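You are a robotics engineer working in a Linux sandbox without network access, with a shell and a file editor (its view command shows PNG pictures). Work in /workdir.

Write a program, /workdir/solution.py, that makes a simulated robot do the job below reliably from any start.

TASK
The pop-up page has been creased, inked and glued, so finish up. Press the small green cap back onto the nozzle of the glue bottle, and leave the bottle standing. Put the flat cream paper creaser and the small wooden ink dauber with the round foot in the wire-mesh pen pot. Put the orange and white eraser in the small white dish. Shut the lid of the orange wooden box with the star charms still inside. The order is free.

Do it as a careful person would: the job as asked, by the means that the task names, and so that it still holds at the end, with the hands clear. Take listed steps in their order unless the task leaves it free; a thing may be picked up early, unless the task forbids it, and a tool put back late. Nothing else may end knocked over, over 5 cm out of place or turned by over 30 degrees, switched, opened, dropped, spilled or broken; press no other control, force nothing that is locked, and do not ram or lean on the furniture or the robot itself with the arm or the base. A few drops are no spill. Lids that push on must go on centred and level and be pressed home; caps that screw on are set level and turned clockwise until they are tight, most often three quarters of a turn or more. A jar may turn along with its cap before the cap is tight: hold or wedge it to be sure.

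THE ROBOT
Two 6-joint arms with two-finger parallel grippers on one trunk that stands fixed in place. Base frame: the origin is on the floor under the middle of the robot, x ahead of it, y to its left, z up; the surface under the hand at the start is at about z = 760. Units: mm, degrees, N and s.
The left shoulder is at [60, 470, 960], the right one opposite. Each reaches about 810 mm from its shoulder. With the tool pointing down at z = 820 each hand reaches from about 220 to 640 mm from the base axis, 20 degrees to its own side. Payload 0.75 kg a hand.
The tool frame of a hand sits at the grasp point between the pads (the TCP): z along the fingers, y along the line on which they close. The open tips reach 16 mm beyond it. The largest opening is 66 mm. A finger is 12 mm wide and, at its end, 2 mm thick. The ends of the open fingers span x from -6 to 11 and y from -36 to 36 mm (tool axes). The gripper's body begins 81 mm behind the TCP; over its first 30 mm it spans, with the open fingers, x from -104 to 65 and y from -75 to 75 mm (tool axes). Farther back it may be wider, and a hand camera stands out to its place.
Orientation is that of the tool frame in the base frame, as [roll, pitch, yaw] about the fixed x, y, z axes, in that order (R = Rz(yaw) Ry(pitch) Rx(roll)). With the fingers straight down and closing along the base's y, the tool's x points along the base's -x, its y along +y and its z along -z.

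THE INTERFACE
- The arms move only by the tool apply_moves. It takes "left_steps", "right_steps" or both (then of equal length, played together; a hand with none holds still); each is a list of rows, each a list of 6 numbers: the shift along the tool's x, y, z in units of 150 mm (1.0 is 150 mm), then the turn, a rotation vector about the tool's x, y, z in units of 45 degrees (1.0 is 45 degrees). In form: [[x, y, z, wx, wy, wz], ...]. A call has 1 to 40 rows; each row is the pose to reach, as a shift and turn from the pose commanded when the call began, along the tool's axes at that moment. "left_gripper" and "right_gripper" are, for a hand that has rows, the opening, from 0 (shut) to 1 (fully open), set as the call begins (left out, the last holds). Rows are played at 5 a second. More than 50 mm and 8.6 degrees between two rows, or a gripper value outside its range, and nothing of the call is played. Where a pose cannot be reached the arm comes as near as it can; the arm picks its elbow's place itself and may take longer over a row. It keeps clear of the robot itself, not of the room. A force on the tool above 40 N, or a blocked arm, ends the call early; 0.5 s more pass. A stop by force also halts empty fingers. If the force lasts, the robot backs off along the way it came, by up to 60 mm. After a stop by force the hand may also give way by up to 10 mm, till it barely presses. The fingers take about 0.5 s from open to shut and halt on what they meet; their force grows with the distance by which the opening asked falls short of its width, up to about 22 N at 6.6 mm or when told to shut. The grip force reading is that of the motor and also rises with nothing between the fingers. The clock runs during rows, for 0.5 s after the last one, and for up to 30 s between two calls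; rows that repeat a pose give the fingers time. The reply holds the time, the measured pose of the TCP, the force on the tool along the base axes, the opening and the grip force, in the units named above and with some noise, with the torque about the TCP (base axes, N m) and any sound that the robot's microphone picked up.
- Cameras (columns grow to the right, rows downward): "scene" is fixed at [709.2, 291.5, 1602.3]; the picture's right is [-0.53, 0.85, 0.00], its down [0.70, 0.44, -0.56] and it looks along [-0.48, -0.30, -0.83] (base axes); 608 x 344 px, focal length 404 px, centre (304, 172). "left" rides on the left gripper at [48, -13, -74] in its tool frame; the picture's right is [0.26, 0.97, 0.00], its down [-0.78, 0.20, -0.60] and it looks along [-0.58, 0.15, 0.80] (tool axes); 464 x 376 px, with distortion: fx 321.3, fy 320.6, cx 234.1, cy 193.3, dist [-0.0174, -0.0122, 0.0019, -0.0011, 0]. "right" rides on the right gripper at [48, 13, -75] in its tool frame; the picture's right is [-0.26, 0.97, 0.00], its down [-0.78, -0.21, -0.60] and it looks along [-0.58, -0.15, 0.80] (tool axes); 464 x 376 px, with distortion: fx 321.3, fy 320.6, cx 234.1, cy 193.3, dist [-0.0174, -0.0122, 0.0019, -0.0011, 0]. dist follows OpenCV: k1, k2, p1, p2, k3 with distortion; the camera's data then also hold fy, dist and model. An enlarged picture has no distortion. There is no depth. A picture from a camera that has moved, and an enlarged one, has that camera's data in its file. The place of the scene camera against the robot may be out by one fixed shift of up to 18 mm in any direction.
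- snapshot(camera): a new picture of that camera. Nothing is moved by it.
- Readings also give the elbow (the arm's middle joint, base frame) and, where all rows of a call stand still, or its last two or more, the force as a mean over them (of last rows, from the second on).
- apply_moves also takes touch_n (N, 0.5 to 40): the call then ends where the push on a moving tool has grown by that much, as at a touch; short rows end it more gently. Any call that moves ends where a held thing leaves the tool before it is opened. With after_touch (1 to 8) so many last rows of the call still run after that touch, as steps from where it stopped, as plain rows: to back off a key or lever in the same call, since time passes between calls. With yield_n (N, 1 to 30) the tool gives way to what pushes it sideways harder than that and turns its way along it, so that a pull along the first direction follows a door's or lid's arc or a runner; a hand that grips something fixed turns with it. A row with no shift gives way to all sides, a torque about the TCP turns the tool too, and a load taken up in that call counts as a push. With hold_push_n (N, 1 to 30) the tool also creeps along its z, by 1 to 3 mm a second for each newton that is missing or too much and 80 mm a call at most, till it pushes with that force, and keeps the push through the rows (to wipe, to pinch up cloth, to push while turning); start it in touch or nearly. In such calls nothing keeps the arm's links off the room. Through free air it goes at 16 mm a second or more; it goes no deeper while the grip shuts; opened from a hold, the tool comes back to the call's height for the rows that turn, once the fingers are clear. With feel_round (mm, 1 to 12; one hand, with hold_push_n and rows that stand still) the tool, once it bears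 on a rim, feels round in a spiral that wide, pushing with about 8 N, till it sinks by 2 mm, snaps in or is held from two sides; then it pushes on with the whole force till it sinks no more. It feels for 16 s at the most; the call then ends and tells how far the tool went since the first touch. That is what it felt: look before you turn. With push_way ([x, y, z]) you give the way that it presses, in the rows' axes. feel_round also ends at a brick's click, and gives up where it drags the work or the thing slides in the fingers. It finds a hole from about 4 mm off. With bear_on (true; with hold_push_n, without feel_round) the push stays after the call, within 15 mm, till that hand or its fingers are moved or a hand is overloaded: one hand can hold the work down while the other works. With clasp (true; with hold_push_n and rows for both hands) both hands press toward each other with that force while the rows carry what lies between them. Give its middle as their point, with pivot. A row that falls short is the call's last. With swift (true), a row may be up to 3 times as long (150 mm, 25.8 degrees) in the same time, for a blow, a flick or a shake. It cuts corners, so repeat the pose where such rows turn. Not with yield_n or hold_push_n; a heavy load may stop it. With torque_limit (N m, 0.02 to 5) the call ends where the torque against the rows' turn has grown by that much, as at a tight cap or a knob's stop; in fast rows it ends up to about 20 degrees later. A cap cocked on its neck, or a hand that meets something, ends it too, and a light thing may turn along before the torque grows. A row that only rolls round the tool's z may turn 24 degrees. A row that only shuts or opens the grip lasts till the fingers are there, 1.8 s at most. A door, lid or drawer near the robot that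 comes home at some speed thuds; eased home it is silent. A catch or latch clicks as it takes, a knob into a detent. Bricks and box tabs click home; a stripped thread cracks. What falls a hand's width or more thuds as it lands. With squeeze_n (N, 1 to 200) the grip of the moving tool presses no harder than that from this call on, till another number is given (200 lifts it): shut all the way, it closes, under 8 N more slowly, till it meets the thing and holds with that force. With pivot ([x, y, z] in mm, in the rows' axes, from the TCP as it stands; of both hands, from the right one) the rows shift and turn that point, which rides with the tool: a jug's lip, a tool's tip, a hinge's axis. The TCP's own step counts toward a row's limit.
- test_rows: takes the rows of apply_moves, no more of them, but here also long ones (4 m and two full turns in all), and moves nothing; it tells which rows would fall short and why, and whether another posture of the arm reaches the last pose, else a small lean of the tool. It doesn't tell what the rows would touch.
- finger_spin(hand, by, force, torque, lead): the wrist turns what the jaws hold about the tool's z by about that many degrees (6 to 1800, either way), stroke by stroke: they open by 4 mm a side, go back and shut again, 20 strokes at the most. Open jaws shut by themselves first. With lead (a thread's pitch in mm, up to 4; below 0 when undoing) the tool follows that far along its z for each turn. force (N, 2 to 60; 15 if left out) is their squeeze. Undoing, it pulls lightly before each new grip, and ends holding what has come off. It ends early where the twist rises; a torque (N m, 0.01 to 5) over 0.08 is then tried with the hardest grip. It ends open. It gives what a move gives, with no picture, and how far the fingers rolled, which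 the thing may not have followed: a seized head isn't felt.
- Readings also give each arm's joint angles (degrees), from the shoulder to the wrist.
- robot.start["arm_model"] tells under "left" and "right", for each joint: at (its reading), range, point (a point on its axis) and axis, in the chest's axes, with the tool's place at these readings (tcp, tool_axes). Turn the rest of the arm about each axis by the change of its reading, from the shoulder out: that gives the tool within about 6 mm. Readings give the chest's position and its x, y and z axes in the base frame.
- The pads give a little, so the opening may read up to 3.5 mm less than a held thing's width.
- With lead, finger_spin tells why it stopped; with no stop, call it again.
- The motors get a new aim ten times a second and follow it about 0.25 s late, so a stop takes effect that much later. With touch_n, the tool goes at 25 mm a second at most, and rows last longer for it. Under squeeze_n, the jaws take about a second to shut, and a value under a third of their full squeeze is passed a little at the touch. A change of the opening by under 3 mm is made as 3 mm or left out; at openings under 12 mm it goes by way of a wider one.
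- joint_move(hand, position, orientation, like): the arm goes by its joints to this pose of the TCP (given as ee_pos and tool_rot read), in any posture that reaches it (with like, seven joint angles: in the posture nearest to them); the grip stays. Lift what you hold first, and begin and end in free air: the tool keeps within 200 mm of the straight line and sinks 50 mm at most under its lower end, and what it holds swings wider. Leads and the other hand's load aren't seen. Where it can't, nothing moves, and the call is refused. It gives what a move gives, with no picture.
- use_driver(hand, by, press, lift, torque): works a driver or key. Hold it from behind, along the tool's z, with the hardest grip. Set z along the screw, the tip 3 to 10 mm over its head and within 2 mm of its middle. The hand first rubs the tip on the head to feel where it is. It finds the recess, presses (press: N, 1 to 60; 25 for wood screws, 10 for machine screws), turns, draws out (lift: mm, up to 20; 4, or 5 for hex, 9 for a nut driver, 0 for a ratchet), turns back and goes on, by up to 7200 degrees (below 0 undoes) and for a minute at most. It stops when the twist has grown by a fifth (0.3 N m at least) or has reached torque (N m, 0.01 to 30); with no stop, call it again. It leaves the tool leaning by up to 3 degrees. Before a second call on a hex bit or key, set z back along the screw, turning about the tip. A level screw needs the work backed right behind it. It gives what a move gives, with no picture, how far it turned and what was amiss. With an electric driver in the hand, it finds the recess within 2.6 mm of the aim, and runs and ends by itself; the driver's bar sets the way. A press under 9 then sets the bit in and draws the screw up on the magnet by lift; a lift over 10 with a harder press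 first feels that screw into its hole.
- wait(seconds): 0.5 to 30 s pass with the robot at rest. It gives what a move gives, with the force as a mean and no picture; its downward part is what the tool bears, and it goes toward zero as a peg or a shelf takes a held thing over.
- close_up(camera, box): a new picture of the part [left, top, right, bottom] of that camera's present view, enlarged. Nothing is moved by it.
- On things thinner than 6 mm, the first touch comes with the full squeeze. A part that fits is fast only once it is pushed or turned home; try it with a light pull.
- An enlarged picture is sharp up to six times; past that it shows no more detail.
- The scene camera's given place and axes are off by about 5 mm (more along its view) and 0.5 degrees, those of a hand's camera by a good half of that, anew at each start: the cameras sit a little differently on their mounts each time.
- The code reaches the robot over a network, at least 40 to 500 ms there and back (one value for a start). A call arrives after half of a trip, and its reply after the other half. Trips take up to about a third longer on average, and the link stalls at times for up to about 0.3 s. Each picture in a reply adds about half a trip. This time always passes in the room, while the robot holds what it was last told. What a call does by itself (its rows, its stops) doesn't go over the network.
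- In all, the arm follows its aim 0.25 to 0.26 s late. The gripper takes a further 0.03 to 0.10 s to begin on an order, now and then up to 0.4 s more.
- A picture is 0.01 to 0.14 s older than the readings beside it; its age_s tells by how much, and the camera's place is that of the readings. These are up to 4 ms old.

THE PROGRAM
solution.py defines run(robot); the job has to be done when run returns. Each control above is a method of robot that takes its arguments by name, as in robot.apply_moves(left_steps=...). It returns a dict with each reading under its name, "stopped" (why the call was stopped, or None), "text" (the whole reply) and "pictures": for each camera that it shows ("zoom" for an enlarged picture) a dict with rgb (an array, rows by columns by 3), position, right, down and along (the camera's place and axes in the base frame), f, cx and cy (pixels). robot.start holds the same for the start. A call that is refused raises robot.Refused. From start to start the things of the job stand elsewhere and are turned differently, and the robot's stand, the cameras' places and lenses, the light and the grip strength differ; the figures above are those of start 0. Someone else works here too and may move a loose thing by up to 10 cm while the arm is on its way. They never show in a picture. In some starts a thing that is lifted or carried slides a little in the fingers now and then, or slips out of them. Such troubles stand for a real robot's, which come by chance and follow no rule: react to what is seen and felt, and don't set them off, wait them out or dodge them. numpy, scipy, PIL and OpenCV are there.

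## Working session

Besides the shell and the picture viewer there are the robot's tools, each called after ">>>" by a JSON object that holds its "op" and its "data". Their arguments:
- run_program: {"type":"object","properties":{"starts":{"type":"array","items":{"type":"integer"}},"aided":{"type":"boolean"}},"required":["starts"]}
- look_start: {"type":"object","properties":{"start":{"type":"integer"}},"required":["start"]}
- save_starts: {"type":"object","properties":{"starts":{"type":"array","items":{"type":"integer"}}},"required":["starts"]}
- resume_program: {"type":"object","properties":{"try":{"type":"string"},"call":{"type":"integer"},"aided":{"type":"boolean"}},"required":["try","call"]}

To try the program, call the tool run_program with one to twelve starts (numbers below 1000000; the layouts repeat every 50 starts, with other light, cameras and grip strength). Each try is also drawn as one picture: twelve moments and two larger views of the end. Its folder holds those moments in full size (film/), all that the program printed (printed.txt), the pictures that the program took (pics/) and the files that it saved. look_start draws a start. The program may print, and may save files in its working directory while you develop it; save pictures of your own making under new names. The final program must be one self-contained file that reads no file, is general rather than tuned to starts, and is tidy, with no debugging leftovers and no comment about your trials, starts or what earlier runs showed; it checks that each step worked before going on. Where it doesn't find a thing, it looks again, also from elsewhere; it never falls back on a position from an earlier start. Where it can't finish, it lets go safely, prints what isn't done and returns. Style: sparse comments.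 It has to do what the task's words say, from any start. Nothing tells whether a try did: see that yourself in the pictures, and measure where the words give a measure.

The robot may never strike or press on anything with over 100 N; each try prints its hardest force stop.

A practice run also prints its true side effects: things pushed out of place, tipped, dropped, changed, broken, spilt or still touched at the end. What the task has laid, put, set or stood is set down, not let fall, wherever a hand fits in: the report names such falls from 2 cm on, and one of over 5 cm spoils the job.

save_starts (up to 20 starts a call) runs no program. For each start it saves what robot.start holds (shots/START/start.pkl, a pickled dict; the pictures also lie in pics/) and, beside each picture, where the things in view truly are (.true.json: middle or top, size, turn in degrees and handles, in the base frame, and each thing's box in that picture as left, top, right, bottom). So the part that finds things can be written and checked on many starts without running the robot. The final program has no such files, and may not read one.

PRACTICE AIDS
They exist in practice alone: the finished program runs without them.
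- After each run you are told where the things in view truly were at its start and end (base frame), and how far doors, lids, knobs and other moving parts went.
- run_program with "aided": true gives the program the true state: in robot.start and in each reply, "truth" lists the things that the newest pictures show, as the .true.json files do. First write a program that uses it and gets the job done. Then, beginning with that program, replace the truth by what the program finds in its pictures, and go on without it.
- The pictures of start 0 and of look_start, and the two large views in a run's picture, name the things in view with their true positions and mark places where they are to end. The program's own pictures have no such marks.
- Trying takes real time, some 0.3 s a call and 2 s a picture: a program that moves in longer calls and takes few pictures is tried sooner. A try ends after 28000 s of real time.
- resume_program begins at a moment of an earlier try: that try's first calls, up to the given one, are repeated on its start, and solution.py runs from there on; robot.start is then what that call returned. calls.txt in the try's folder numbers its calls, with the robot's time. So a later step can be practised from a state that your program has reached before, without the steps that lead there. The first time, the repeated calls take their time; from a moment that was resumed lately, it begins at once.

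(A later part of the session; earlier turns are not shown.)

```bash
cd /workdir && cat src/40_calibration.py src/50_things.py src/55_seeing.py
```

```text
# ---------------------------------------------------------------- calibration

MAP_CORNER, MAP_SHAPE = np.array([200, -620]), (420, 1240)
FINGER_CORNER = np.array([8.65, 0.0, 15.0])


def from_above(view, height=TABLE):
    """The picture laid on a level plane, a millimetre to a pixel, and where that is sharp enough."""
    x, y = np.meshgrid(*(start + np.arange(n, dtype=np.float32) for start, n in zip(MAP_CORNER, MAP_SHAPE)), indexing='ij')
    points = np.dstack([x, y, np.full_like(x, height)])
    pixels, coarseness = view.project(points).astype(np.float32), norm(points - place(view.pose)) / view.f
    valid = view.contains(pixels) & (coarseness < 2)
    image = view.rgb.astype(np.float32)
    if valid.any() and np.median(coarseness[valid]) < 1:
        image = blur(image, 0.5 / np.median(coarseness[valid]))
    return cv2.remap(image, pixels[..., 0], pixels[..., 1], cv2.INTER_LINEAR), valid


def tint(image):
    """Log red over green, log green over blue, log brightness."""
    red, green, blue = np.moveaxis(np.log(image + np.float32(4)), -1, 0)
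    return np.stack([red - green, green - blue, (red + green + blue) / 3], -1)


def bare_wood(image, valid):
    colour = tint(blur(image, 1.2))
    wood = valid & np.all((colour > [0.03, 0.03, 4.1]) & (colour < [0.45, 0.55, 6]), -1)
    if wood.any():
        wood &= np.all(np.abs(colour - np.median(colour[wood], 0)) < [0.08, 0.1, 0.3], -1)
    return cv2.erode(wood.astype(np.float32), np.ones((5, 5)))


def wood_tint(views):
    images = [from_above(view) for view in views]
    return np.median(tint(np.vstack([image[bare_wood(image, valid) > 0] for image, valid in images])), 0)


def wood_grain(view):
    """The bare wood's grain from above, without its long streaks, and where there is bare wood."""
    image, valid = from_above(view)
    wood = bare_wood(image, valid)
    grain = masked_blur(np.log(image.mean(2) + 10), wood, 0.9)
    grain -= masked_blur(grain, wood, 4)
    grain -= 0.7 * cv2.blur(grain * wood, (25, 1)) / (cv2.blur(wood, (25, 1)) + 1e-6)
    grain /= np.sqrt(masked_blur(grain ** 2, wood, 8) + 4e-6)
    return np.clip(grain, -2.5, 2.5) * wood, wood


def peak_offset(values):
    return 0.5 * (values[2] - values[0]) / (2 * values[1] - values[0] - values[2] + 1e-9)


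def match_grain(view, reference, radius):
    """Pairs of table points: where the view puts a patch of wood, and where the reference has it."""
    grain, wood = wood_grain(view)
    tall, wide, pairs = 32, 48, []
    for i, j in itertools.product(range(0, MAP_SHAPE[0] - tall, tall // 2), range(0, MAP_SHAPE[1] - wide, wide // 2)):
        if wood[i:i + tall, j:j + wide].mean() < 0.7:
            continue
        patch, top, left = grain[i:i + tall, j:j + wide], max(i - radius, 0), max(j - radius, 0)
        window = reference[top:i + tall + radius, left:j + wide + radius]
        fit = cv2.matchTemplate(window, patch, cv2.TM_CCORR) / (patch ** 2).sum()
        k, m = np.unravel_index(fit.argmax(), fit.shape)
        if 0 < k < fit.shape[0] - 1 and 0 < m < fit.shape[1] - 1 and fit[k, m] > 0.25:
            pairs.append([[i, j], [top + k + peak_offset(fit[k - 1:k + 2, m]), left + m + peak_offset(fit[k, m - 1:m + 2])]])
    pairs = np.reshape(pairs, (-1, 2, 2)) + MAP_CORNER + [tall / 2 - 0.5, wide / 2 - 0.5]
    if len(pairs) < 10:
        return None
    agree = cv2.findHomography(pairs[:, 0], pairs[:, 1], cv2.RANSAC, 2.0, maxIters=5000)[1].ravel() > 0
    return np.dstack([pairs, np.full((len(pairs), 2), TABLE)])[agree] if agree.sum() >= 10 else None


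def finger_corners(width):
    return FINGER_CORNER + [[0, -width / 2, 0], [0, width / 2, 0]]


def find_finger_corners(view, width):
    """Pixels of the fingertips' corners that are nearest to each other and to the camera."""
    bright = blur(view.rgb.astype(np.float32).mean(2), 1.0)
    dark = cv2.morphologyEx((bright < 0.45 * np.percentile(bright, 70)).astype(np.uint8), cv2.MORPH_OPEN, np.ones((3, 3)))
    _, parts = cv2.connectedComponents(dark)
    tool, found = view.pose @ inverse(view.camera.mount), []
    for corner in finger_corners(width):
        outward = np.array([0.78, -0.6 * np.sign(corner[1]), 0.6])
        tip, beyond, body = view.project(carry(tool, np.array([corner, corner + outward, corner - 14 * outward])))
        pixels = np.argwhere(dark)[:, ::-1]
        nearest = pixels[norm(pixels - body).argmin()]
        pixels = np.argwhere(parts == parts[nearest[1], nearest[0]])[:, ::-1]
        pixels = pixels[norm(pixels - tip) < 0.14 * view.f]
        found.append(pixels[np.argsort(pixels @ (beyond - tip))[-4:]].mean(0))
    return np.array(found)


def on_plane(pose, rays, height=TABLE):
    directions = rays @ pose[:3, :3].T
    return place(pose) + directions * (height - pose[2, 3]) / directions[:, 2:]


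class Calibration:
    """Finds the arms' errors and the cameras' true places from the wood grain that all cameras see."""

    SCENE_SPREAD = np.repeat([11.0, 0.5], 3)
    ARM_SPREAD = np.array([2.0, 0.3, 0.3, 4.0, 3.0, 3.0, 3.0, 3.0, 4.0, 0.3, 0.3, 0.3])
    PICTURE_SPREAD = np.repeat([0.3, 0.06], 3)

    def __init__(self, arms, scene_views, fingertips):
        self.arms, self.scene_views, self.fingertips = arms, scene_views, fingertips
        self.scene = scene_views[0].camera
        self.errors, self.links = np.zeros(6 + 12 * len(arms)), []

    def solve(self, hand_views):
        for radius in (75, 20, 6, 3):
            self.reference, self.reference_pose = np.zeros(MAP_SHAPE, np.float32), self.scene_views[0].pose
            for view in self.scene_views:
                grain, wood = wood_grain(view)
                self.reference = np.where(wood > 0, grain, self.reference)
            self.links = [link for link in (self._link(view, radius) for view in hand_views) if link]
            if any(sum(view.camera.arm is arm for view, *_ in self.links) < 3 for arm in self.arms):
                return False
            self._adjust(*((1.0, [60, 20, 7, 2, 2]) if radius > 10 else (0.35, [4, 2, 2])))
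            for view in self.scene_views + hand_views:
                view.pose = view.camera.true_pose(view)
        return True

    def include(self, view):
        """Learns from one more picture of a hand's camera, if it shows enough wood."""
        link = self._link(view, 6)
        if link:
            self.links.append(link)
            self._adjust(0.35, [4, 2, 2])
            view.pose = view.camera.true_pose(view)

    def _link(self, view, radius):
        pairs = match_grain(view, self.reference, radius)
        if pairs is not None:
            pairs = pairs[::len(pairs) // 60 + 1]
            return view, carry(inverse(view.pose), pairs[:, 0]), carry(inverse(self.reference_pose), pairs[:, 1])

    def _apply(self, errors):
        self.scene.error = nudge(errors[:6])
        for arm, own in zip(self.arms, errors[6:].reshape(-1, 12)):
            arm.offsets, arm.camera.error = own[:6], nudge(own[6:])

    def _adjust(self, noise, outlier_limits):
        """Gauss-Newton steps on the shared errors and on a wobble of the tool in each picture."""
        views, own_rays, scene_rays = zip(*self.links)
        owner = np.repeat(np.arange(len(views)), [len(rays) for rays in own_rays])
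        own_rays, scene_rays, shared = np.vstack(own_rays), np.vstack(scene_rays), len(self.errors)
        motors, sides = np.array([view.motors for view in views]), np.array([self.arms.index(view.camera.arm) for view in views])

        def misfit(errors):
            self._apply(errors[:shared])
            wobbles = nudge(errors[shared:].reshape(-1, 6))
            cameras = np.array([arm.forward(motors + arm.offsets) @ wobbles @ arm.camera.mount for arm in self.arms])
            points = on_plane(self.scene.true_pose(self.scene_views[0]), scene_rays)
            points = carry(inverse(cameras[sides, np.arange(len(views))])[owner], points[:, None])[:, 0]
            parts = [(points * own_rays[:, 2:] / points[:, 2:] - own_rays)[:, :2].ravel() / noise]
            for view, width, pixels in self.fingertips:
                corners = carry(inverse(view.camera.mount), finger_corners(width))
                parts.append((view.centre + view.f * corners[:, :2] / corners[:, 2:] - pixels).ravel() / 1.5)
            return np.concatenate(parts)

        # The wobbles are mostly due to the arms' flaws, so they are alike in like postures.
        basis = np.vstack([np.kron(np.eye(len(self.arms))[side], self.arms[side].flaw_basis(q + self.arms[side].offsets))
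                           for side, q in zip(sides, motors)])
        wobble_prior = inverse(basis @ basis.T + np.diag(np.tile(self.PICTURE_SPREAD ** 2, len(views))))
        prior = block_diag(np.diag(np.r_[self.SCENE_SPREAD, np.tile(self.ARM_SPREAD, len(self.arms))] ** -2), wobble_prior)
        errors, rows = np.r_[self.errors, basis @ np.concatenate([arm.flaws for arm in self.arms])], np.repeat(owner, 2)
        for limit in outlier_limits:
            now = misfit(errors)
            slopes = np.zeros((len(now), len(errors)))
            for k in range(shared):
                slopes[:, k] = (misfit(errors + 0.01 * np.eye(len(errors))[k]) - now) / 0.01
            for k in range(6):
                all_at_once = np.r_[np.zeros(shared), np.tile(np.eye(6)[k], len(views))]
                slopes[np.arange(len(rows)), shared + 6 * rows + k] = (misfit(errors + 0.01 * all_at_once) - now)[:len(rows)] / 0.01
            weights = 1 / (1 + (now / limit) ** 2)
            errors -= np.linalg.solve((slopes.T * weights) @ slopes + prior, slopes.T @ (weights * now) + prior @ errors)
        self.errors = errors[:shared]
        self._apply(self.errors)
        for arm, flaws in zip(self.arms, np.split(basis.T @ wobble_prior @ errors[shared:], len(self.arms))):
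            arm.flaws = flaws


# ---------------------------------------------------------------- things

class Part:
    """A convex piece of a thing as the cameras see it. A thing's origin is the middle of its foot."""

    def __init__(self, colour, points, opaque=True):
        self.colour, self.points, self.opaque = colour, np.array(points, float), opaque


def turned(colour, *profile, opaque=True):
    angles = np.radians(np.arange(0, 360, 10))
    return Part(colour, [(r * np.cos(a), r * np.sin(a), z) for r, z in profile for a in angles], opaque)


def slab(colour, half_outline, bottom, top):
    return Part(colour, [(x, side * y, z) for x, y in half_outline for side in (-1, 1) for z in (bottom, top)])


class Block:
    """A piece of a thing as the hands have to keep clear of it."""

    def __init__(self, low, high, pose=np.eye(4)):
        self.low, self.high, self.pose = np.float32(low), np.float32(high), pose

    def coordinates(self, points):
        return carry(inverse(self.pose), points)

    def distance(self, points):
        local = self.coordinates(points)
        beyond = np.maximum(self.low - local, local - self.high)
        return norm(np.maximum(beyond, 0)) + np.minimum(beyond.max(-1), 0)

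    def surface(self):
        return np.transpose(grid(*(np.linspace(a, b, int((b - a) / 14) + 2) for a, b in zip(self.low, self.high))))


class Ring(Block):
    def __init__(self, radii, heights):
        super().__init__([radii[0] or -radii[1], heights[0]], [radii[1], heights[1]])

    def coordinates(self, points):
        return np.c_[norm(points[:, :2]), points[:, 2]]

    def surface(self):
        angle, z = grid(np.radians(np.arange(0, 360, 45)), np.linspace(self.low[1], self.high[1], 3))
        return np.c_[self.high[0] * np.cos(angle), self.high[0] * np.sin(angle), z]


class Thing:
    """Grips lie on the line between two points, across which the thing is so wide. Rests are ways it may lie."""

    def __init__(self, name, parts, solids, grips=None, width=0.0, rests=()):
        self.name, self.parts, self.solids, self.width = name, parts, solids, width
        self.grips = None if grips is None else np.array(grips, float)
        self.rests = [self.resting(rest) for rest in (np.eye(4), *rests)]
        self.pose, self.rest, self.fit, self.loose = None, self.rests[0], 0.0, True

    @property
    def points(self):
        return np.vstack([part.points for part in self.parts])

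    @property
    def middle(self):
        return carry(self.pose, self.points).mean(0)

    @property
    def bottom(self):
        return self.pose[2, 3] - self.rest[2, 3]

    @property
    def size(self):
        return np.ptp(self.points, axis=0).max()

    def resting(self, orientation):
        """The pose so oriented with its middle over the origin and its lowest point at no height."""
        points = carry(orientation, np.vstack([solid.surface() for solid in self.solids]))
        return shift(*-(points.min(0) + points.max(0))[:2] / 2, -points[:, 2].min()) @ orientation

    def yaw_step(self, pose):
        """A turn that is just noticeable, or none where a round thing stands."""
        return 0.0 if isinstance(self.solids[0], Ring) and abs(pose[2, 2]) > 0.9 else min(600 / self.size, 15)


class Box(Thing):
    HINGE, LID = shift(35.5, 0, 28), slab('orange', [(-70, 50), (0, 50)], 0, 5)

    def __init__(self):
        super().__init__('box', [slab('orange', [(-35, 48), (-33, 50), (33, 50), (35, 48)], 0, 28)],
                         [Block([-35, -50, 0], [35, 50, 28])])
        self.set_lid(110)

    def set_lid(self, angle):
        lid, self.angle = self.HINGE @ turn('y', angle), angle
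        self.parts[1:] = [Part('orange', carry(lid, self.LID.points))]
        self.solids[1:] = [Block([-72, -50, 0], [0, 50, 5], lid)]


def make_things():
    return [
        Thing('cap', [turned('green', (6.4, 0), (4.2, 20.3))], [Ring((0, 6.4), (0, 2)), Ring((0, 4.4), (2, 20.3))],
              [(0, 0, 11), (0, 0, 13)], 11, [turn('y', 96)]),
        Thing('bottle', [turned('pale', (17, 0), (19, 3), (19, 19)), turned('green', (19, 19), (19, 28.5)),
                         turned('pale', (19, 28.5), (19, 87.5)), turned('green', (19, 87.5), (19, 98.5)),
                         turned('pale', (19, 98.5), (19, 113), (12.7, 129)),
                         turned('green', (12.7, 129), (12.7, 141.3), (11.2, 142.8)), turned('pale', (4, 145), (1.4, 170))],
              [Ring((0, 19), (0, 122)), Ring((0, 13), (122, 144)), Ring((0, 4), (144, 172))]),
        Thing('dauber', [turned('wooden', (6.5, 14), (11.7, 47), (11, 64)), turned('wooden', (11, 64), opaque=False),
                         turned('wooden', (16, 6), (16, 14)), turned('pale', (15.5, 0), (15.5, 6))],
              [Ring((0, 16), (0, 14)), Ring((0, 11.5), (14, 66))], [(0, 0, 54), (0, 0, 60)], 23, [turn('y', 95)]),
        Thing('pot', [turned('mesh', (41, 0), (41, 10), opaque=False), turned('mesh', (41, 10), opaque=False),
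                      turned('mesh', (41, 98), opaque=False), turned('mesh', (38, 98), opaque=False)],
              [Ring((38, 41.5), (0, 98))]),
        Thing('dish', [turned('white', (33, 0), (49.5, 23), (49.5, 25))], [Ring((37, 43), (0, 13)), Ring((42, 50), (13, 25))]),
        Thing('eraser', [slab('orange', [(-29.5, 11.2), (8.5, 11.2)], 0, 12), slab('white', [(8.5, 10.5), (31, 10.5)], 0, 12)],
              [Block([-31, -11, 0], [31, 11, 12])], [(-10, 0, 6), (4, 0, 6)], 22, [turn('x', 90)]),
        Thing('creaser', [slab('cream', [(-74, 0.3), (-58, 6.5), (-35, 9), (-5, 10.1), (67.5, 10), (72.5, 7), (75, 3)], 3.5, 4.3)],
              [Block([-58, -10, 0], [75, 10, 6]), Block([-75, -3, 1], [-58, 3, 5])], [(-45, 0, 3), (62, 0, 3)], 20),
        Box(),
    ]


# ---------------------------------------------------------------- seeing

# Lowest and highest tint of each colour, against the tint of the table's wood.
COLOURS = {
    'green': ([-2.0, -0.3, -2.0], [-0.3, 0.2, 0.1]),
    'orange': ([0.16, 0.15, -1.2], [1.0, 2.0, 0.1]),
    'white': ([-0.3, -0.32, -0.2], [-0.08, -0.09, 0.7]),
    'cream': ([-0.25, -0.2, 0.0], [-0.08, -0.06, 0.7]),
    'pale': ([-0.25, -0.3, -0.8], [-0.02, -0.03, 0.7]),
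    'mesh': ([-0.4, -0.5, -0.8], [0.0, 0.0, 0.7]),
    'wooden': ([-0.06, -0.05, -0.8], [0.2, 0.22, 0.4]),
    'robot': ([-0.33, -0.6, -9.0], [0.05, 0.05, -1.1]),
}


def likeness(tints, colours):
    low, high = np.moveaxis(np.array([COLOURS[colour] for colour in colours], np.float32), 1, 0)
    return np.clip(1 - (np.maximum(low - tints, tints - high) / np.float32([0.05, 0.05, 0.2])).max(-1), 0, 1)


def features(view, level):
    """Tints, and edges as vectors at twice their normal's angle, of the picture shrunk by the level's scale."""
    if level not in view.levels:
        scale = 2 ** (level / 2)
        image = blur(view.rgb.astype(np.float32), 0.7 * scale)
        image = cv2.warpAffine(image, np.eye(2, 3) / scale, tuple((view.size / scale).astype(int).tolist()))
        tints = tint(image) - np.float32(view.camera.wood)
        weighted = tints * np.float32([1.5, 1.2, 1])
        dx, dy = cv2.Sobel(weighted, -1, 1, 0) / 8, cv2.Sobel(weighted, -1, 0, 1) / 8
        xx, yy, xy = (dx * dx).sum(2), (dy * dy).sum(2), (dx * dy).sum(2)
        strongest = cv2.dilate(xx + yy, np.ones((5, 5))) + 0.018 ** 2
        view.levels[level] = tints, np.dstack([xx - yy, 2 * xy]) / np.sqrt(strongest * (xx + yy + 0.018 ** 2))[..., None]
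    return view.levels[level]


def sample(image, pixels, outside):
    return cv2.remap(image, pixels.astype(np.float32), None, cv2.INTER_LINEAR, borderValue=(outside,) * 3)


def outline(parts, pose, view, count):
    """About so many points along the parts' visible outlines, with their outward directions in the picture."""
    hulls = []
    for part in sorted(parts, key=lambda part: norm(carry(pose, part.points).mean(0) - place(view.pose))):
        pixels = view.project(carry(pose, part.points))
        ring = cv2.convexHull(pixels.astype(np.float32), returnPoints=False).ravel()
        sides = np.roll(pixels[ring], -1, 0) - pixels[ring]
        hulls.append((part, part.points[ring], pixels[ring], unit(sides[:, ::-1] * [1, -1]), np.r_[0, np.cumsum(norm(sides))]))
    spacing, found = sum(hull[-1][-1] for hull in hulls) / count, []
    for k, (part, corners, _, normals, lengths) in enumerate(hulls):
        marks = np.interp(np.arange(spacing / 2, lengths[-1], spacing), lengths, np.arange(len(lengths)))
        side, along = marks.astype(int), marks[:, None] % 1
        points = corners[side] * (1 - along) + np.roll(corners, -1, 0)[side] * along
        pixels, shown = view.project(carry(pose, points)), np.ones(len(points), bool)
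        for nearer, _, its_pixels, its_normals, _ in hulls[:k]:
            if nearer.opaque:
                shown &= np.sum((pixels[:, None] - its_pixels) * its_normals, -1).max(1) > 0.5
        found.append((points[shown], normals[side][shown], np.full(shown.sum(), part.colour)))
    return [np.concatenate(column) for column in zip(*found)]


def agreement(parts, poses, views, grain, count=60):
    """How well the outline at each of some similar poses fits edges about the grain wide, and in how many views it shows."""
    middle = poses[len(poses) // 2]
    centre, total, shown = carry(middle, parts[0].points).mean(0), np.zeros(len(poses)), np.zeros(len(poses))
    for view in views:
        depth = (centre - place(view.pose)) @ view.pose[:3, 2]
        if depth < 50 or not view.contains(view.project(centre), -110 * view.f / depth):
            continue
        level = max(0, int(round(2 * np.log2(grain * view.f / depth))))
        tints, edges = features(view, level)
        points, normals, colours = outline(parts, middle, view, count)
        pixels = view.project(carry(poses, points)) / 2 ** (level / 2)
        inside = sample(tints, pixels - 1.5 * normals, -5)
        visible = (inside[..., 0] > -3) * (1 - likeness(inside, ['robot']))
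        across = np.sum(sample(edges, pixels, 0) * np.c_[normals[:, 0] ** 2 - normals[:, 1] ** 2, 2 * normals.prod(1)], -1)
        total += np.mean(visible * likeness(inside, colours) * across, 1)
        shown += visible.mean(1)
    return total / (shown + 0.25), shown


def refine(parts, pose, views, plane=np.eye(4), yaw_step=0.0, grains=(3, 2, 1.2, 0.7, 0.4)):
    """Shifts and turns the pose within the plane until the outline fits best. Returns the pose and its fit."""
    for grain in grains:
        centre = carry(pose, np.vstack([part.points for part in parts])).mean(0)
        frame = shift(*centre - place(plane)) @ plane
        x, y, yaw = grid(np.arange(-3, 4) / 2, np.arange(-3, 4) / 2, np.arange(-2, 3) / 2 if yaw_step else [0])
        poses = frame @ shift(x * grain, y * grain) @ turn('z', yaw * yaw_step * grain / 3) @ inverse(frame) @ pose
        pose = poses[agreement(parts, poses, views, grain, 100)[0].argmax()]
    return pose, agreement(parts, pose[None], views, 1.0, 100)[0][0]


def has_colour(colour, points, views, share=0.3):
    """Which points have the colour in that share of the views that show them."""
    votes, shown = np.zeros(len(points)), np.zeros(len(points))
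    for view in views:
        tints = sample(features(view, 2)[0], view.project(points)[None] / 2, -5)[0]
        visible = (tints[:, 0] > -3) * (1 - likeness(tints, ['robot']))
        votes, shown = votes + visible * likeness(tints, [colour]), shown + visible
    return votes > share * shown + 0.01


def search(thing, rest, views, low, high, height=TABLE):
    """The pose and fit of the best match for a thing that rests in the given way between two corners."""
    yaw_step, found = thing.yaw_step(rest), []
    spots = np.transpose(grid(np.arange(low[0], high[0], 4), np.arange(low[1], high[1], 4), [height]))
    if yaw_step:
        spots = spots[has_colour(thing.parts[0].colour, spots + UP * carry(rest, thing.parts[0].points)[:, 2].mean(), views)]
    cells = (spots[:, :2] - low) // (160 if yaw_step else 64) @ [1, 100]
    for cell in np.unique(cells):
        own = spots[cells == cell]
        near = sorted((view for view in views if view.contains(view.project(own), 10).mean() > 0.3),
                      key=lambda view: norm(own.mean(0) - place(view.pose)) / view.f)
        for yaw in np.arange(0, 360, 2 * yaw_step) if yaw_step else [0]:
            poses = shift(*own.T) @ (turn('z', yaw) @ rest)
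            fit, shown = agreement(thing.parts, poses, near[:4 if yaw_step else 8], 3, 24 if yaw_step else 40)
            fit *= shown / (shown + 0.7)
            found.append((fit.max(), poses[fit.argmax()]))
    found.sort(key=lambda pair: -pair[0])
    matches = [refine(thing.parts, pose, views, yaw_step=yaw_step) for fit, pose in found[:6] if fit > 0.5 * found[0][0]]
    return max(matches, key=lambda match: match[1], default=(None, 0.0))
```

```bash
cd /workdir && cat src/60_planning.py src/62_goals.py src/65_world.py
```

```text
# ---------------------------------------------------------------- planning

SAFE_HEIGHT = TABLE + 195
WRIST_REACH = 578.0
FINGERTIPS = np.array([3.5, 0.0, 16.0])
IMPOSSIBLE = 100.0
STANDOFF = 4


def hand_spheres(arm, opening):
    """Rows of x, y, z and radius that fill the gripper."""
    z = np.array([15.2, 12, 8, 3, -3, -10, -18, -27, -37, -48, -60, -70])
    knots = [-16, 0, 20, 40, 60]
    inner, outer = (16 - z) * 0.096, np.interp(-z, knots, [1.5, 7.5, 16, 24, 27.5])
    back, front = np.interp(-z, knots, [-1.5, -6, -14, -21, -27]), np.interp(-z, knots, [8.5, 11, 15, 19, 29])
    radius = (outer - inner) / 2
    fingers = [np.c_[x, side * (opening / 2 + inner + radius), z, radius]
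               for side in (-1, 1) for x in (back + radius, (back + front) / 2, front - radius)]
    body = [grid([-5, 5], np.linspace(-62, 62, 7), [-92], [18]), grid([-92, -70, -45], [-7, 7], [-121], [23]),
            grid([30, 42, 54], [-13 * arm.sign], [-87], [16]), grid([0], [0], [-115, -140, -170, -200], [37])]
    return np.vstack(fingers + [np.transpose(spheres) for spheres in body])


def thing_spheres(thing):
    points = np.vstack([solid.surface() for solid in thing.solids])
    return np.c_[points, np.zeros(len(points))]


def lowest(poses, spheres):
    return (carry(poses, spheres[:, :3])[..., 2] - spheres[:, 3]).min(-1)


def set_on(poses, spheres, height):
    return shift(z=height - lowest(poses, spheres)) @ poses


def moved(poses, offsets):
    return shift(*np.moveaxis(offsets, -1, 0)) @ poses


def tilt_of(poses):
    return angle_between(poses[..., :3, 2], -UP)


def lifted(arm, poses, bottom):
    """Poses raised until their bottom is above everything on the table, and drawn in as far as the reach needs."""
    poses = shift(z=np.maximum(SAFE_HEIGHT - bottom, 0)) @ poses
    wrist = place(poses) - arm.lengths[2] * poses[..., :3, 2] - arm.shoulder
    level = wrist * [1, 1, 0]
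    too_far = norm(level) - np.sqrt(np.maximum(WRIST_REACH ** 2 - wrist[..., 2] ** 2, 0))
    return moved(poses, -unit(level) * np.maximum(too_far, 0)[..., None])


def way_out(arm, contact, step, bottom):
    """Rows of poses from each contact, along its step to the standoff, and on to a safe height."""
    standoff = moved(contact, step)
    onward = place(lifted(arm, standoff, bottom + step[..., 2])) - place(standoff)
    return np.stack([moved(contact, step * share) for share in (0, 0.2, 0.45, 0.7)]
                    + [moved(standoff, onward * share) for share in (0, 0.25, 0.5, 1)], -3)


def gap_to(thing, centres, radii):
    """For each row of spheres, the smallest distance to the thing, up to 25 mm."""
    extent, gaps = carry(thing.pose, thing_spheres(thing)[:, :3]), np.full(centres.shape[:2], 25.0)
    near = np.ones(gaps.shape, bool)
    for k in range(3):
        near &= (centres[..., k] + radii > extent[:, k].min() - 20) & (centres[..., k] - radii < extent[:, k].max() + 20)
    local = carry(inverse(thing.pose), centres[near])
    gaps[near] = np.min([solid.distance(local) for solid in thing.solids], 0) - np.broadcast_to(radii, near.shape)[near]
    return gaps.min(1)


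def excess(value, unit_excess):
    return (np.maximum(value, 0) / unit_excess) ** 2


def shortfall(value, wanted, needed):
    return 10 * excess(wanted - value, wanted - needed) + IMPOSSIBLE * (value < needed)


def risk(arm, ways, opening, obstacles, load=None):
    """The cost of passing near obstacles and joint limits on each way, a row of poses.

    The load is a thing with its pose in the hand, for each way.
    """
    joints = arm.solve(ways)
    leeway = arm.leeway(joints).min(1) - np.maximum(np.abs(np.diff(joints, axis=1)).max((1, 2)) - 45, 0)
    fit = leeway >= 0
    cost = shortfall(leeway, 9, 0) + excess(48 - joints[:, 0, 2], 9) + 10 * IMPOSSIBLE * ~fit
    if fit.any():
        hand, frames = hand_spheres(arm, opening), arm.frames(joints[fit])
        elbow, wrist = place(frames[2])[..., None, :], place(frames[4])[..., None, :]
        centres = [carry(ways[fit], hand[:, :3]), wrist + (elbow - wrist) * np.linspace(0.15, 1, 6)[:, None]]
        radii = [hand[:, 3], np.full(6, 40)]
        cost[fit] += shortfall(lowest(ways[fit], hand[hand[:, 2] < -30]).min(1) - TABLE, 15, 3)
        if load:
            points = thing_spheres(load[0])
            centres.append(carry(ways[fit] @ np.broadcast_to(load[1], ways[:, 0].shape)[fit][:, None], points[:, :3]))
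            radii.append(points[:, 3] - 2)
        centres = np.concatenate(centres, 2).reshape(fit.sum(), -1, 3).astype(np.float32)
        radii = np.tile(np.concatenate(radii), ways.shape[1]).astype(np.float32)
        for thing in obstacles:
            cost[fit] += shortfall(gap_to(thing, centres, radii), 14, 1.5)
    return cost


def blindness(arm, tools, points, scene):
    """The cost of seeing each point from straight above, past the gripper, or from one side only."""
    own, other = place(tools @ arm.camera.mount) - points, unit(place(scene.present_frame().pose) - points)
    body = hand_spheres(arm, 20)
    body = body[body[:, 2] < -15]
    offsets = carry(tools, body[:, :3]) - points[:, None]
    gap = (norm(np.cross(offsets, other[:, None])) - body[:, 3] + 99 * (np.sum(offsets * other[:, None], -1) < 0)).min(1)
    return excess(38 - angle_between(own, UP), 8) + np.minimum(excess(10 - gap, 5), 8) + excess(45 - angle_between(own, other), 12)


def optimise(cost, low, high, random=np.random.default_rng(0)):
    """The cheapest row of numbers found between the bounds, and its cost."""
    tried, spans = random.uniform(low, high, (2500, len(low))), np.subtract(high, low)
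    costs = cost(tried)
    for spread in 0.25 * 0.75 ** np.arange(10):
        parents = tried[random.choice(np.argsort(costs)[:40], 250)]
        children = np.clip(parents + random.normal(0, spread * spans, parents.shape) * (random.random(parents.shape) < 0.5), low, high)
        tried, costs = np.vstack([tried, children]), np.r_[costs, cost(children)]
    return tried[costs.argmin()], costs.min()


class Grasps:
    """Pinches across a thing, by heading, tilt, sideways lean and place along the thing."""

    LOW, HIGH = [-180, -60, -8, 0], [180, 60, 8, 1]

    def __init__(self, arm, thing, world):
        self.arm, self.thing, self.world = arm, thing, world
        self.opening = thing.width + 20

    def poses(self, numbers):
        heading, tilt, lean, along = numbers.T
        start, end = carry(self.thing.pose, self.thing.grips)
        axis = unit(end - start)
        if abs(axis[2]) < 0.7:
            heading = np.degrees(np.arctan2(axis[1], axis[0])) + 180 * (heading > 0)
        tool = aim(heading, tilt) @ turn('x', lean) @ shift(*[0, 0, 3] - FINGERTIPS)
        tool = moved(tool, start + along[:, None] * (end - start))
        floor = lowest(self.thing.pose, thing_spheres(self.thing)) + 0.5
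        return shift(z=np.maximum(floor - lowest(tool, hand_spheres(self.arm, self.thing.width)), 0)) @ tool

    def ways(self, numbers):
        poses = self.poses(numbers)
        return way_out(self.arm, poses, -55 * poses[..., :3, 2], lowest(poses, hand_spheres(self.arm, self.opening)))

    def cost(self, numbers):
        ways = self.ways(numbers)
        load = self.thing, inverse(ways[:, 0]) @ self.thing.pose
        return (risk(self.arm, ways, self.opening, self.world.obstacles(self.thing), load)
                + (numbers[:, 1] / 25) ** 2 + (numbers[:, 2] / 2.5) ** 2)


class LidStroke:
    """The shut fingertips sweep the lid from behind, by heading, tilt and place along the lid's edge."""

    LOW, HIGH = [-180, -45, -30], [180, 45, 30]

    def __init__(self, arm, box, world):
        self.arm, self.box, self.world = arm, box, world

    def arcs(self, numbers):
        """Rows of poses from the shut lid to behind the open one."""
        heading, tilt, along = numbers.T
        angles = np.linspace(0, self.box.angle + 10, 10)
        tips = carry(self.box.pose @ shift(y=along), place(Box.HINGE @ turn('y', angles) @ shift(-57, 0, 6.5 + 0.1 * angles)))
        return moved((aim(heading, tilt) @ shift(*-FINGERTIPS))[:, None], tips + UP * np.maximum(angles - 90, 0)[:, None] / 4)

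    def ways(self, numbers):
        poses = self.arcs(numbers)[:, -1]
        return way_out(self.arm, poses, -55 * poses[..., :3, 2], lowest(poses, hand_spheres(self.arm, 0)))

    def cost(self, numbers):
        return (risk(self.arm, self.arcs(numbers), 0, self.world.obstacles(self.box))
                + risk(self.arm, self.ways(numbers), 0, self.world.obstacles()) + (numbers[:, 1] / 10) ** 2 + (numbers[:, 2] / 12) ** 2)


# ---------------------------------------------------------------- where things go

class Goal:
    """Places for a thing. A subclass gives the bounds of its numbers, and the thing's poses with their costs."""

    DEPTH, RELEASE, CARE = 40.0, 12.0, 0.2

    def __init__(self, thing, target, world):
        self.thing, self.target, self.world = thing, target, world

    def direction(self, poses):
        return np.broadcast_to(UP, place(poses).shape)

    def obstacles(self):
        return self.world.obstacles(self.thing)

    def ways(self, arm, numbers, in_hand):
        poses = self.poses(numbers)[0]
        tools = poses @ inverse(in_hand)
        bottom = np.minimum(lowest(tools, hand_spheres(arm, self.thing.width)), lowest(poses, thing_spheres(self.thing)))
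        return way_out(arm, tools, self.DEPTH * self.direction(poses), bottom)

    def cost(self, arm, numbers, in_hand):
        ways = self.ways(arm, numbers, in_hand)
        standoff = ways[:, STANDOFF]
        return (risk(arm, ways, self.thing.width + self.RELEASE, self.obstacles(), (self.thing, in_hand))
                + self.CARE * blindness(arm, standoff, place(standoff @ in_hand), self.world.scene)
                + self.poses(numbers)[1] + (tilt_of(standoff) / 30) ** 2)

    def insert(self, arm, way):
        arm.arrive(way[STANDOFF], 2, 5)
        arm.along(way[STANDOFF - 1:0:-1], 10)
        arm.arrive(way[1], 2, 4)
        arm.along(way[:1], 5)

    def coloured_area(self, colour, radius, heights, views):
        """The most square millimetres of the colour in one level over the target."""
        x, y = grid(*[np.arange(-radius, radius, 2)] * 2)
        disc = np.c_[x, y, 0 * x][np.hypot(x, y) < radius] + place(self.target.pose)
        return 4 * max(has_colour(colour, disc + UP * height, views, 0.7).sum() for height in heights)


class InDish(Goal):
    LOW, HIGH = [-180, -25], [180, 25]
    FLOOR = 5.0

    def poses(self, numbers):
        yaw, pitch = numbers.T
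        poses = shift(*place(self.target.pose)) @ turn('z', yaw) @ turn('y', pitch) @ self.thing.rest
        return set_on(poses, thing_spheres(self.thing), self.target.pose[2, 3] + self.FLOOR + 1.5), (pitch / 6) ** 2

    def reached(self, views):
        return self.coloured_area('orange', 44, [14], views) > 200


class StandingInPot(Goal):
    LOW, HIGH = [-180, -10, -20, -20, 1], [180, 10, 20, 20, 12]
    DEPTH, RELEASE, FLOOR = 112.0, 5.0, 4.0

    def poses(self, numbers):
        yaw, lean, x, y, drop = numbers.T
        poses = shift(x, y) @ shift(*place(self.target.pose)) @ turn('z', yaw) @ turn('y', lean)
        return set_on(poses, thing_spheres(self.thing), self.target.pose[2, 3] + self.FLOOR + drop), (lean / 3) ** 2 + (drop / 4) ** 2

    def reached(self, views):
        return True


class LeaningInPot(Goal):
    LOW, HIGH = [-180, -25, -32, -32, -1], [180, 25, 32, 32, 1]
    DEPTH, FLOOR = 120.0, 4.0

    def direction(self, poses):
        return poses[..., :3, 0] * np.sign(poses[..., 2:3, 0])

    def poses(self, numbers):
        yaw, lean, x, y, end = numbers.T
        end = np.where(end > 0, 1, -1)
        poses = shift(x, y) @ shift(*place(self.target.pose)) @ turn('z', yaw) @ turn('y', lean - 90 * end) @ shift(75 * end, 0, -3)
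        return set_on(poses, thing_spheres(self.thing), self.target.pose[2, 3] + self.FLOOR + 3), 5.0 * (end < 0)

    def reached(self, views):
        return True


class OnNozzle(Goal):
    LOW, HIGH = [-180], [180]
    DEPTH, CARE, SEAT = 32.0, 1.0, 151.0

    def poses(self, numbers):
        return shift(*place(self.target.pose) + self.SEAT * UP) @ turn('z', numbers[:, 0]), 0.0

    def obstacles(self):
        return self.world.obstacles(self.thing, self.target)

    def reached(self, views):
        return True


class Aside(Goal):
    """A free spot between the arms, from which the thing can be taken anew."""

    LOW, HIGH = [-180, 0, -330], [180, 1, 330]

    def __init__(self, thing, world):
        super().__init__(thing, None, world)

    def poses(self, numbers):
        yaw, x, y = numbers.T
        x = np.interp(x, [0, 1], self.world.bare + [self.thing.size / 2 + 20, -30])
        return shift(x, y, TABLE + 1) @ turn('z', yaw) @ self.thing.rests[0], ((x - 330) / 60) ** 2 + (y / 70) ** 2


# ---------------------------------------------------------------- the table and what is on it

SEEN, RECOGNISED = 0.13, 0.19
WORK_AREA = np.array([[230, -400], [570, 470]])
# Place, heading and tilt of the left hand for looking over the table; the right hand mirrors them.
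LOOKOUTS = [(300, 380, 1010, 0, -10), (260, 230, 1020, 0, -5), (270, 70, 1020, -10, 0), (400, 200, 1000, -80, 0),
            (430, 300, 1000, -140, -10)]
ODD_LOOKOUTS = [(310, 290, 1010, -80, 25), (290, 320, 1000, -180, -40), (320, 10, 1010, 130, -40), (500, 360, 1010, -160, 15),
                (300, 40, 1000, -140, -30), (450, 240, 1010, 40, -40), (400, 20, 1000, 80, -40), (320, 150, 1000, 50, 20),
                (350, 290, 1000, 140, -40), (390, 380, 1000, 100, -40)]
PARKING = (240, 470, 1080, 0, 0)


class World:
    """Knows where the things are, and keeps that up to date from pictures."""

    def __init__(self, robot, arms):
        self.arms, self.scene = arms, Camera(robot)
        self.things = {thing.name: thing for thing in make_things()}
        self.room = Thing('room', [], [Block([-200, -700, 600], [200, 700, TABLE + 72])])
        self.room.pose = np.eye(4)

    def obstacles(self, *ignored):
        return [thing for thing in (self.room, *self.things.values()) if thing.pose is not None and thing not in ignored]

    def scene_mosaic(self):
        """As few enlarged pictures as cover the work area."""
        frame, views = self.scene.present_frame(), []
        pixels = frame.project(np.transpose(grid(*(np.arange(a + 20, b, 20) for a, b in WORK_AREA.T), [TABLE])))
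        pixels, half = pixels[frame.contains(pixels)], frame.size / 6
        middles = np.transpose(grid(*(np.linspace(a, b - a, 25) for a, b in zip(half, frame.size))))
        while len(pixels) > 8:
            covered = np.all(np.abs(pixels - middles[:, None]) < half - 2, -1)
            best = covered.sum(1).argmax()
            views.append(self.scene.shoot(middles[best], 3))
            pixels = pixels[~covered[best]]
        return views

    def survey(self, lookouts):
        """Pictures of the whole table from the scene camera, and from each hand at the lookouts."""
        for arm in self.arms:
            arm.go_to(*PARKING)
        scene_views, hand_views = self.scene_mosaic(), []
        for arm in self.arms:
            arm.grip(OPENING)
            for lookout in lookouts:
                arm.go_to(*lookout)
                hand_views.append(arm.camera.shoot())
            arm.go_to(*PARKING)
        return scene_views, hand_views

    def calibrate(self):
        """Returns the pictures that it took."""
        fingertips = []
        for arm in self.arms:
            arm.go_to(*LOOKOUTS[0])
            arm.grip(46)
            view = arm.camera.shoot(arm.camera.frame.centre - [0, 43], 2)
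            fingertips.append((view, arm.width, find_finger_corners(view, arm.width)))
        scene_views, hand_views = self.survey(LOOKOUTS + ODD_LOOKOUTS)
        self.calibration = Calibration(self.arms, scene_views, fingertips)
        if not self.calibration.solve(hand_views):
            raise Trouble('the cameras could not be matched to each other')
        views = scene_views + hand_views
        for camera in (self.scene, *(arm.camera for arm in self.arms)):
            camera.wood = wood_tint([view for view in views if view.camera is camera])
        self.mark_clutter(scene_views)
        return views

    def mark_clutter(self, views):
        """The craft things lie beyond the bare strip of the table."""
        images, middle = [from_above(view) for view in views], np.abs(MAP_CORNER[1] + np.arange(MAP_SHAPE[1])) < 250
        share = sum(bare_wood(*image) @ middle for image in images) / (sum(1.0 * valid @ middle for _, valid in images) + 1)
        self.bare = MAP_CORNER[0] + np.flatnonzero(share > 0.25)[[0, -1]]
        self.room.solids += [Block([self.bare[1] + 50, -700, 600], [900, 700, TABLE + 15]),
                             Block([self.bare[1] + 110, -700, 600], [900, 700, TABLE + 65])]

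    def identify(self, thing, views):
        """Whether the thing shows anywhere, in any of the ways it may rest."""
        for rest in thing.rests:
            pose, fit = search(thing, rest, views, *WORK_AREA)
            if fit > RECOGNISED:
                thing.pose, thing.rest, thing.fit, thing.loose = pose, rest, fit, True
                if isinstance(thing, Box):
                    self.measure_lid(views)
                return True
        return False

    def measure_lid(self, views):
        box, angles = self.things['box'], np.arange(0, 126, 2)
        fits = [agreement([Box.LID], (box.pose @ Box.HINGE @ turn('y', angle))[None], views, 1.5)[0][0] for angle in angles]
        box.set_lid(angles[np.argmax(fits)])

    def track(self, thing, views, wanted):
        """Whether the pictures show the thing. They replace what is known if it is wanted or has been moved."""
        pose, fit = refine(thing.parts, thing.pose, views, yaw_step=thing.yaw_step(thing.pose))
        if fit < 0.75 * thing.fit and agreement(thing.parts, thing.pose[None], views, 3)[1][0] > 0.4:
            other, other_fit = search(thing, thing.rest, views, thing.middle[:2] - 125, thing.middle[:2] + 125, thing.bottom)
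            if other_fit > max(fit + 0.05, 0.55 * thing.fit):
                pose, fit = other, other_fit
        if fit > SEEN and (wanted or (fit > 0.55 * thing.fit and norm(place(pose) - place(thing.pose)) > 8)):
            thing.pose = pose
        return fit > SEEN

    def pictures(self, arm, point, span):
        return [self.scene.shoot_at(point, span), arm.camera.shoot_at(point, span)]

    def watch(self, arm, wanted):
        """Looks whether anything has been moved. Returns whether the wanted thing was seen."""
        views = [self.scene.shoot_at(np.r_[WORK_AREA.mean(0), TABLE], 750), arm.camera.shoot()]
        self.calibration.include(views[1])
        if wanted:
            views.append(self.scene.shoot_at(wanted.middle, wanted.size + 90))
        for thing in self.obstacles(self.room, wanted):
            if thing.loose:
                self.track(thing, views, False)
        return wanted is None or self.track(wanted, views, True)

    def inspect_load(self, arm):
        """Measures how the held thing has slid between the fingers."""
        thing, pose = arm.load, arm.pose @ arm.in_hand
        views = self.pictures(arm, carry(pose, thing.points).mean(0), thing.size + 30)
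        before = agreement(thing.parts, pose[None], views, 1.0, 100)[0][0]
        grains = [grain for grain in (3, 3, 2, 1.2, 0.7, 0.4) if grain < thing.size / 8]
        pose, fit = refine(thing.parts, pose, views, arm.pose @ turn('x', 90), min(400 / thing.size, 12), grains)
        if fit > max(before + 0.03, SEEN):
            arm.in_hand = inverse(arm.pose) @ pose
```

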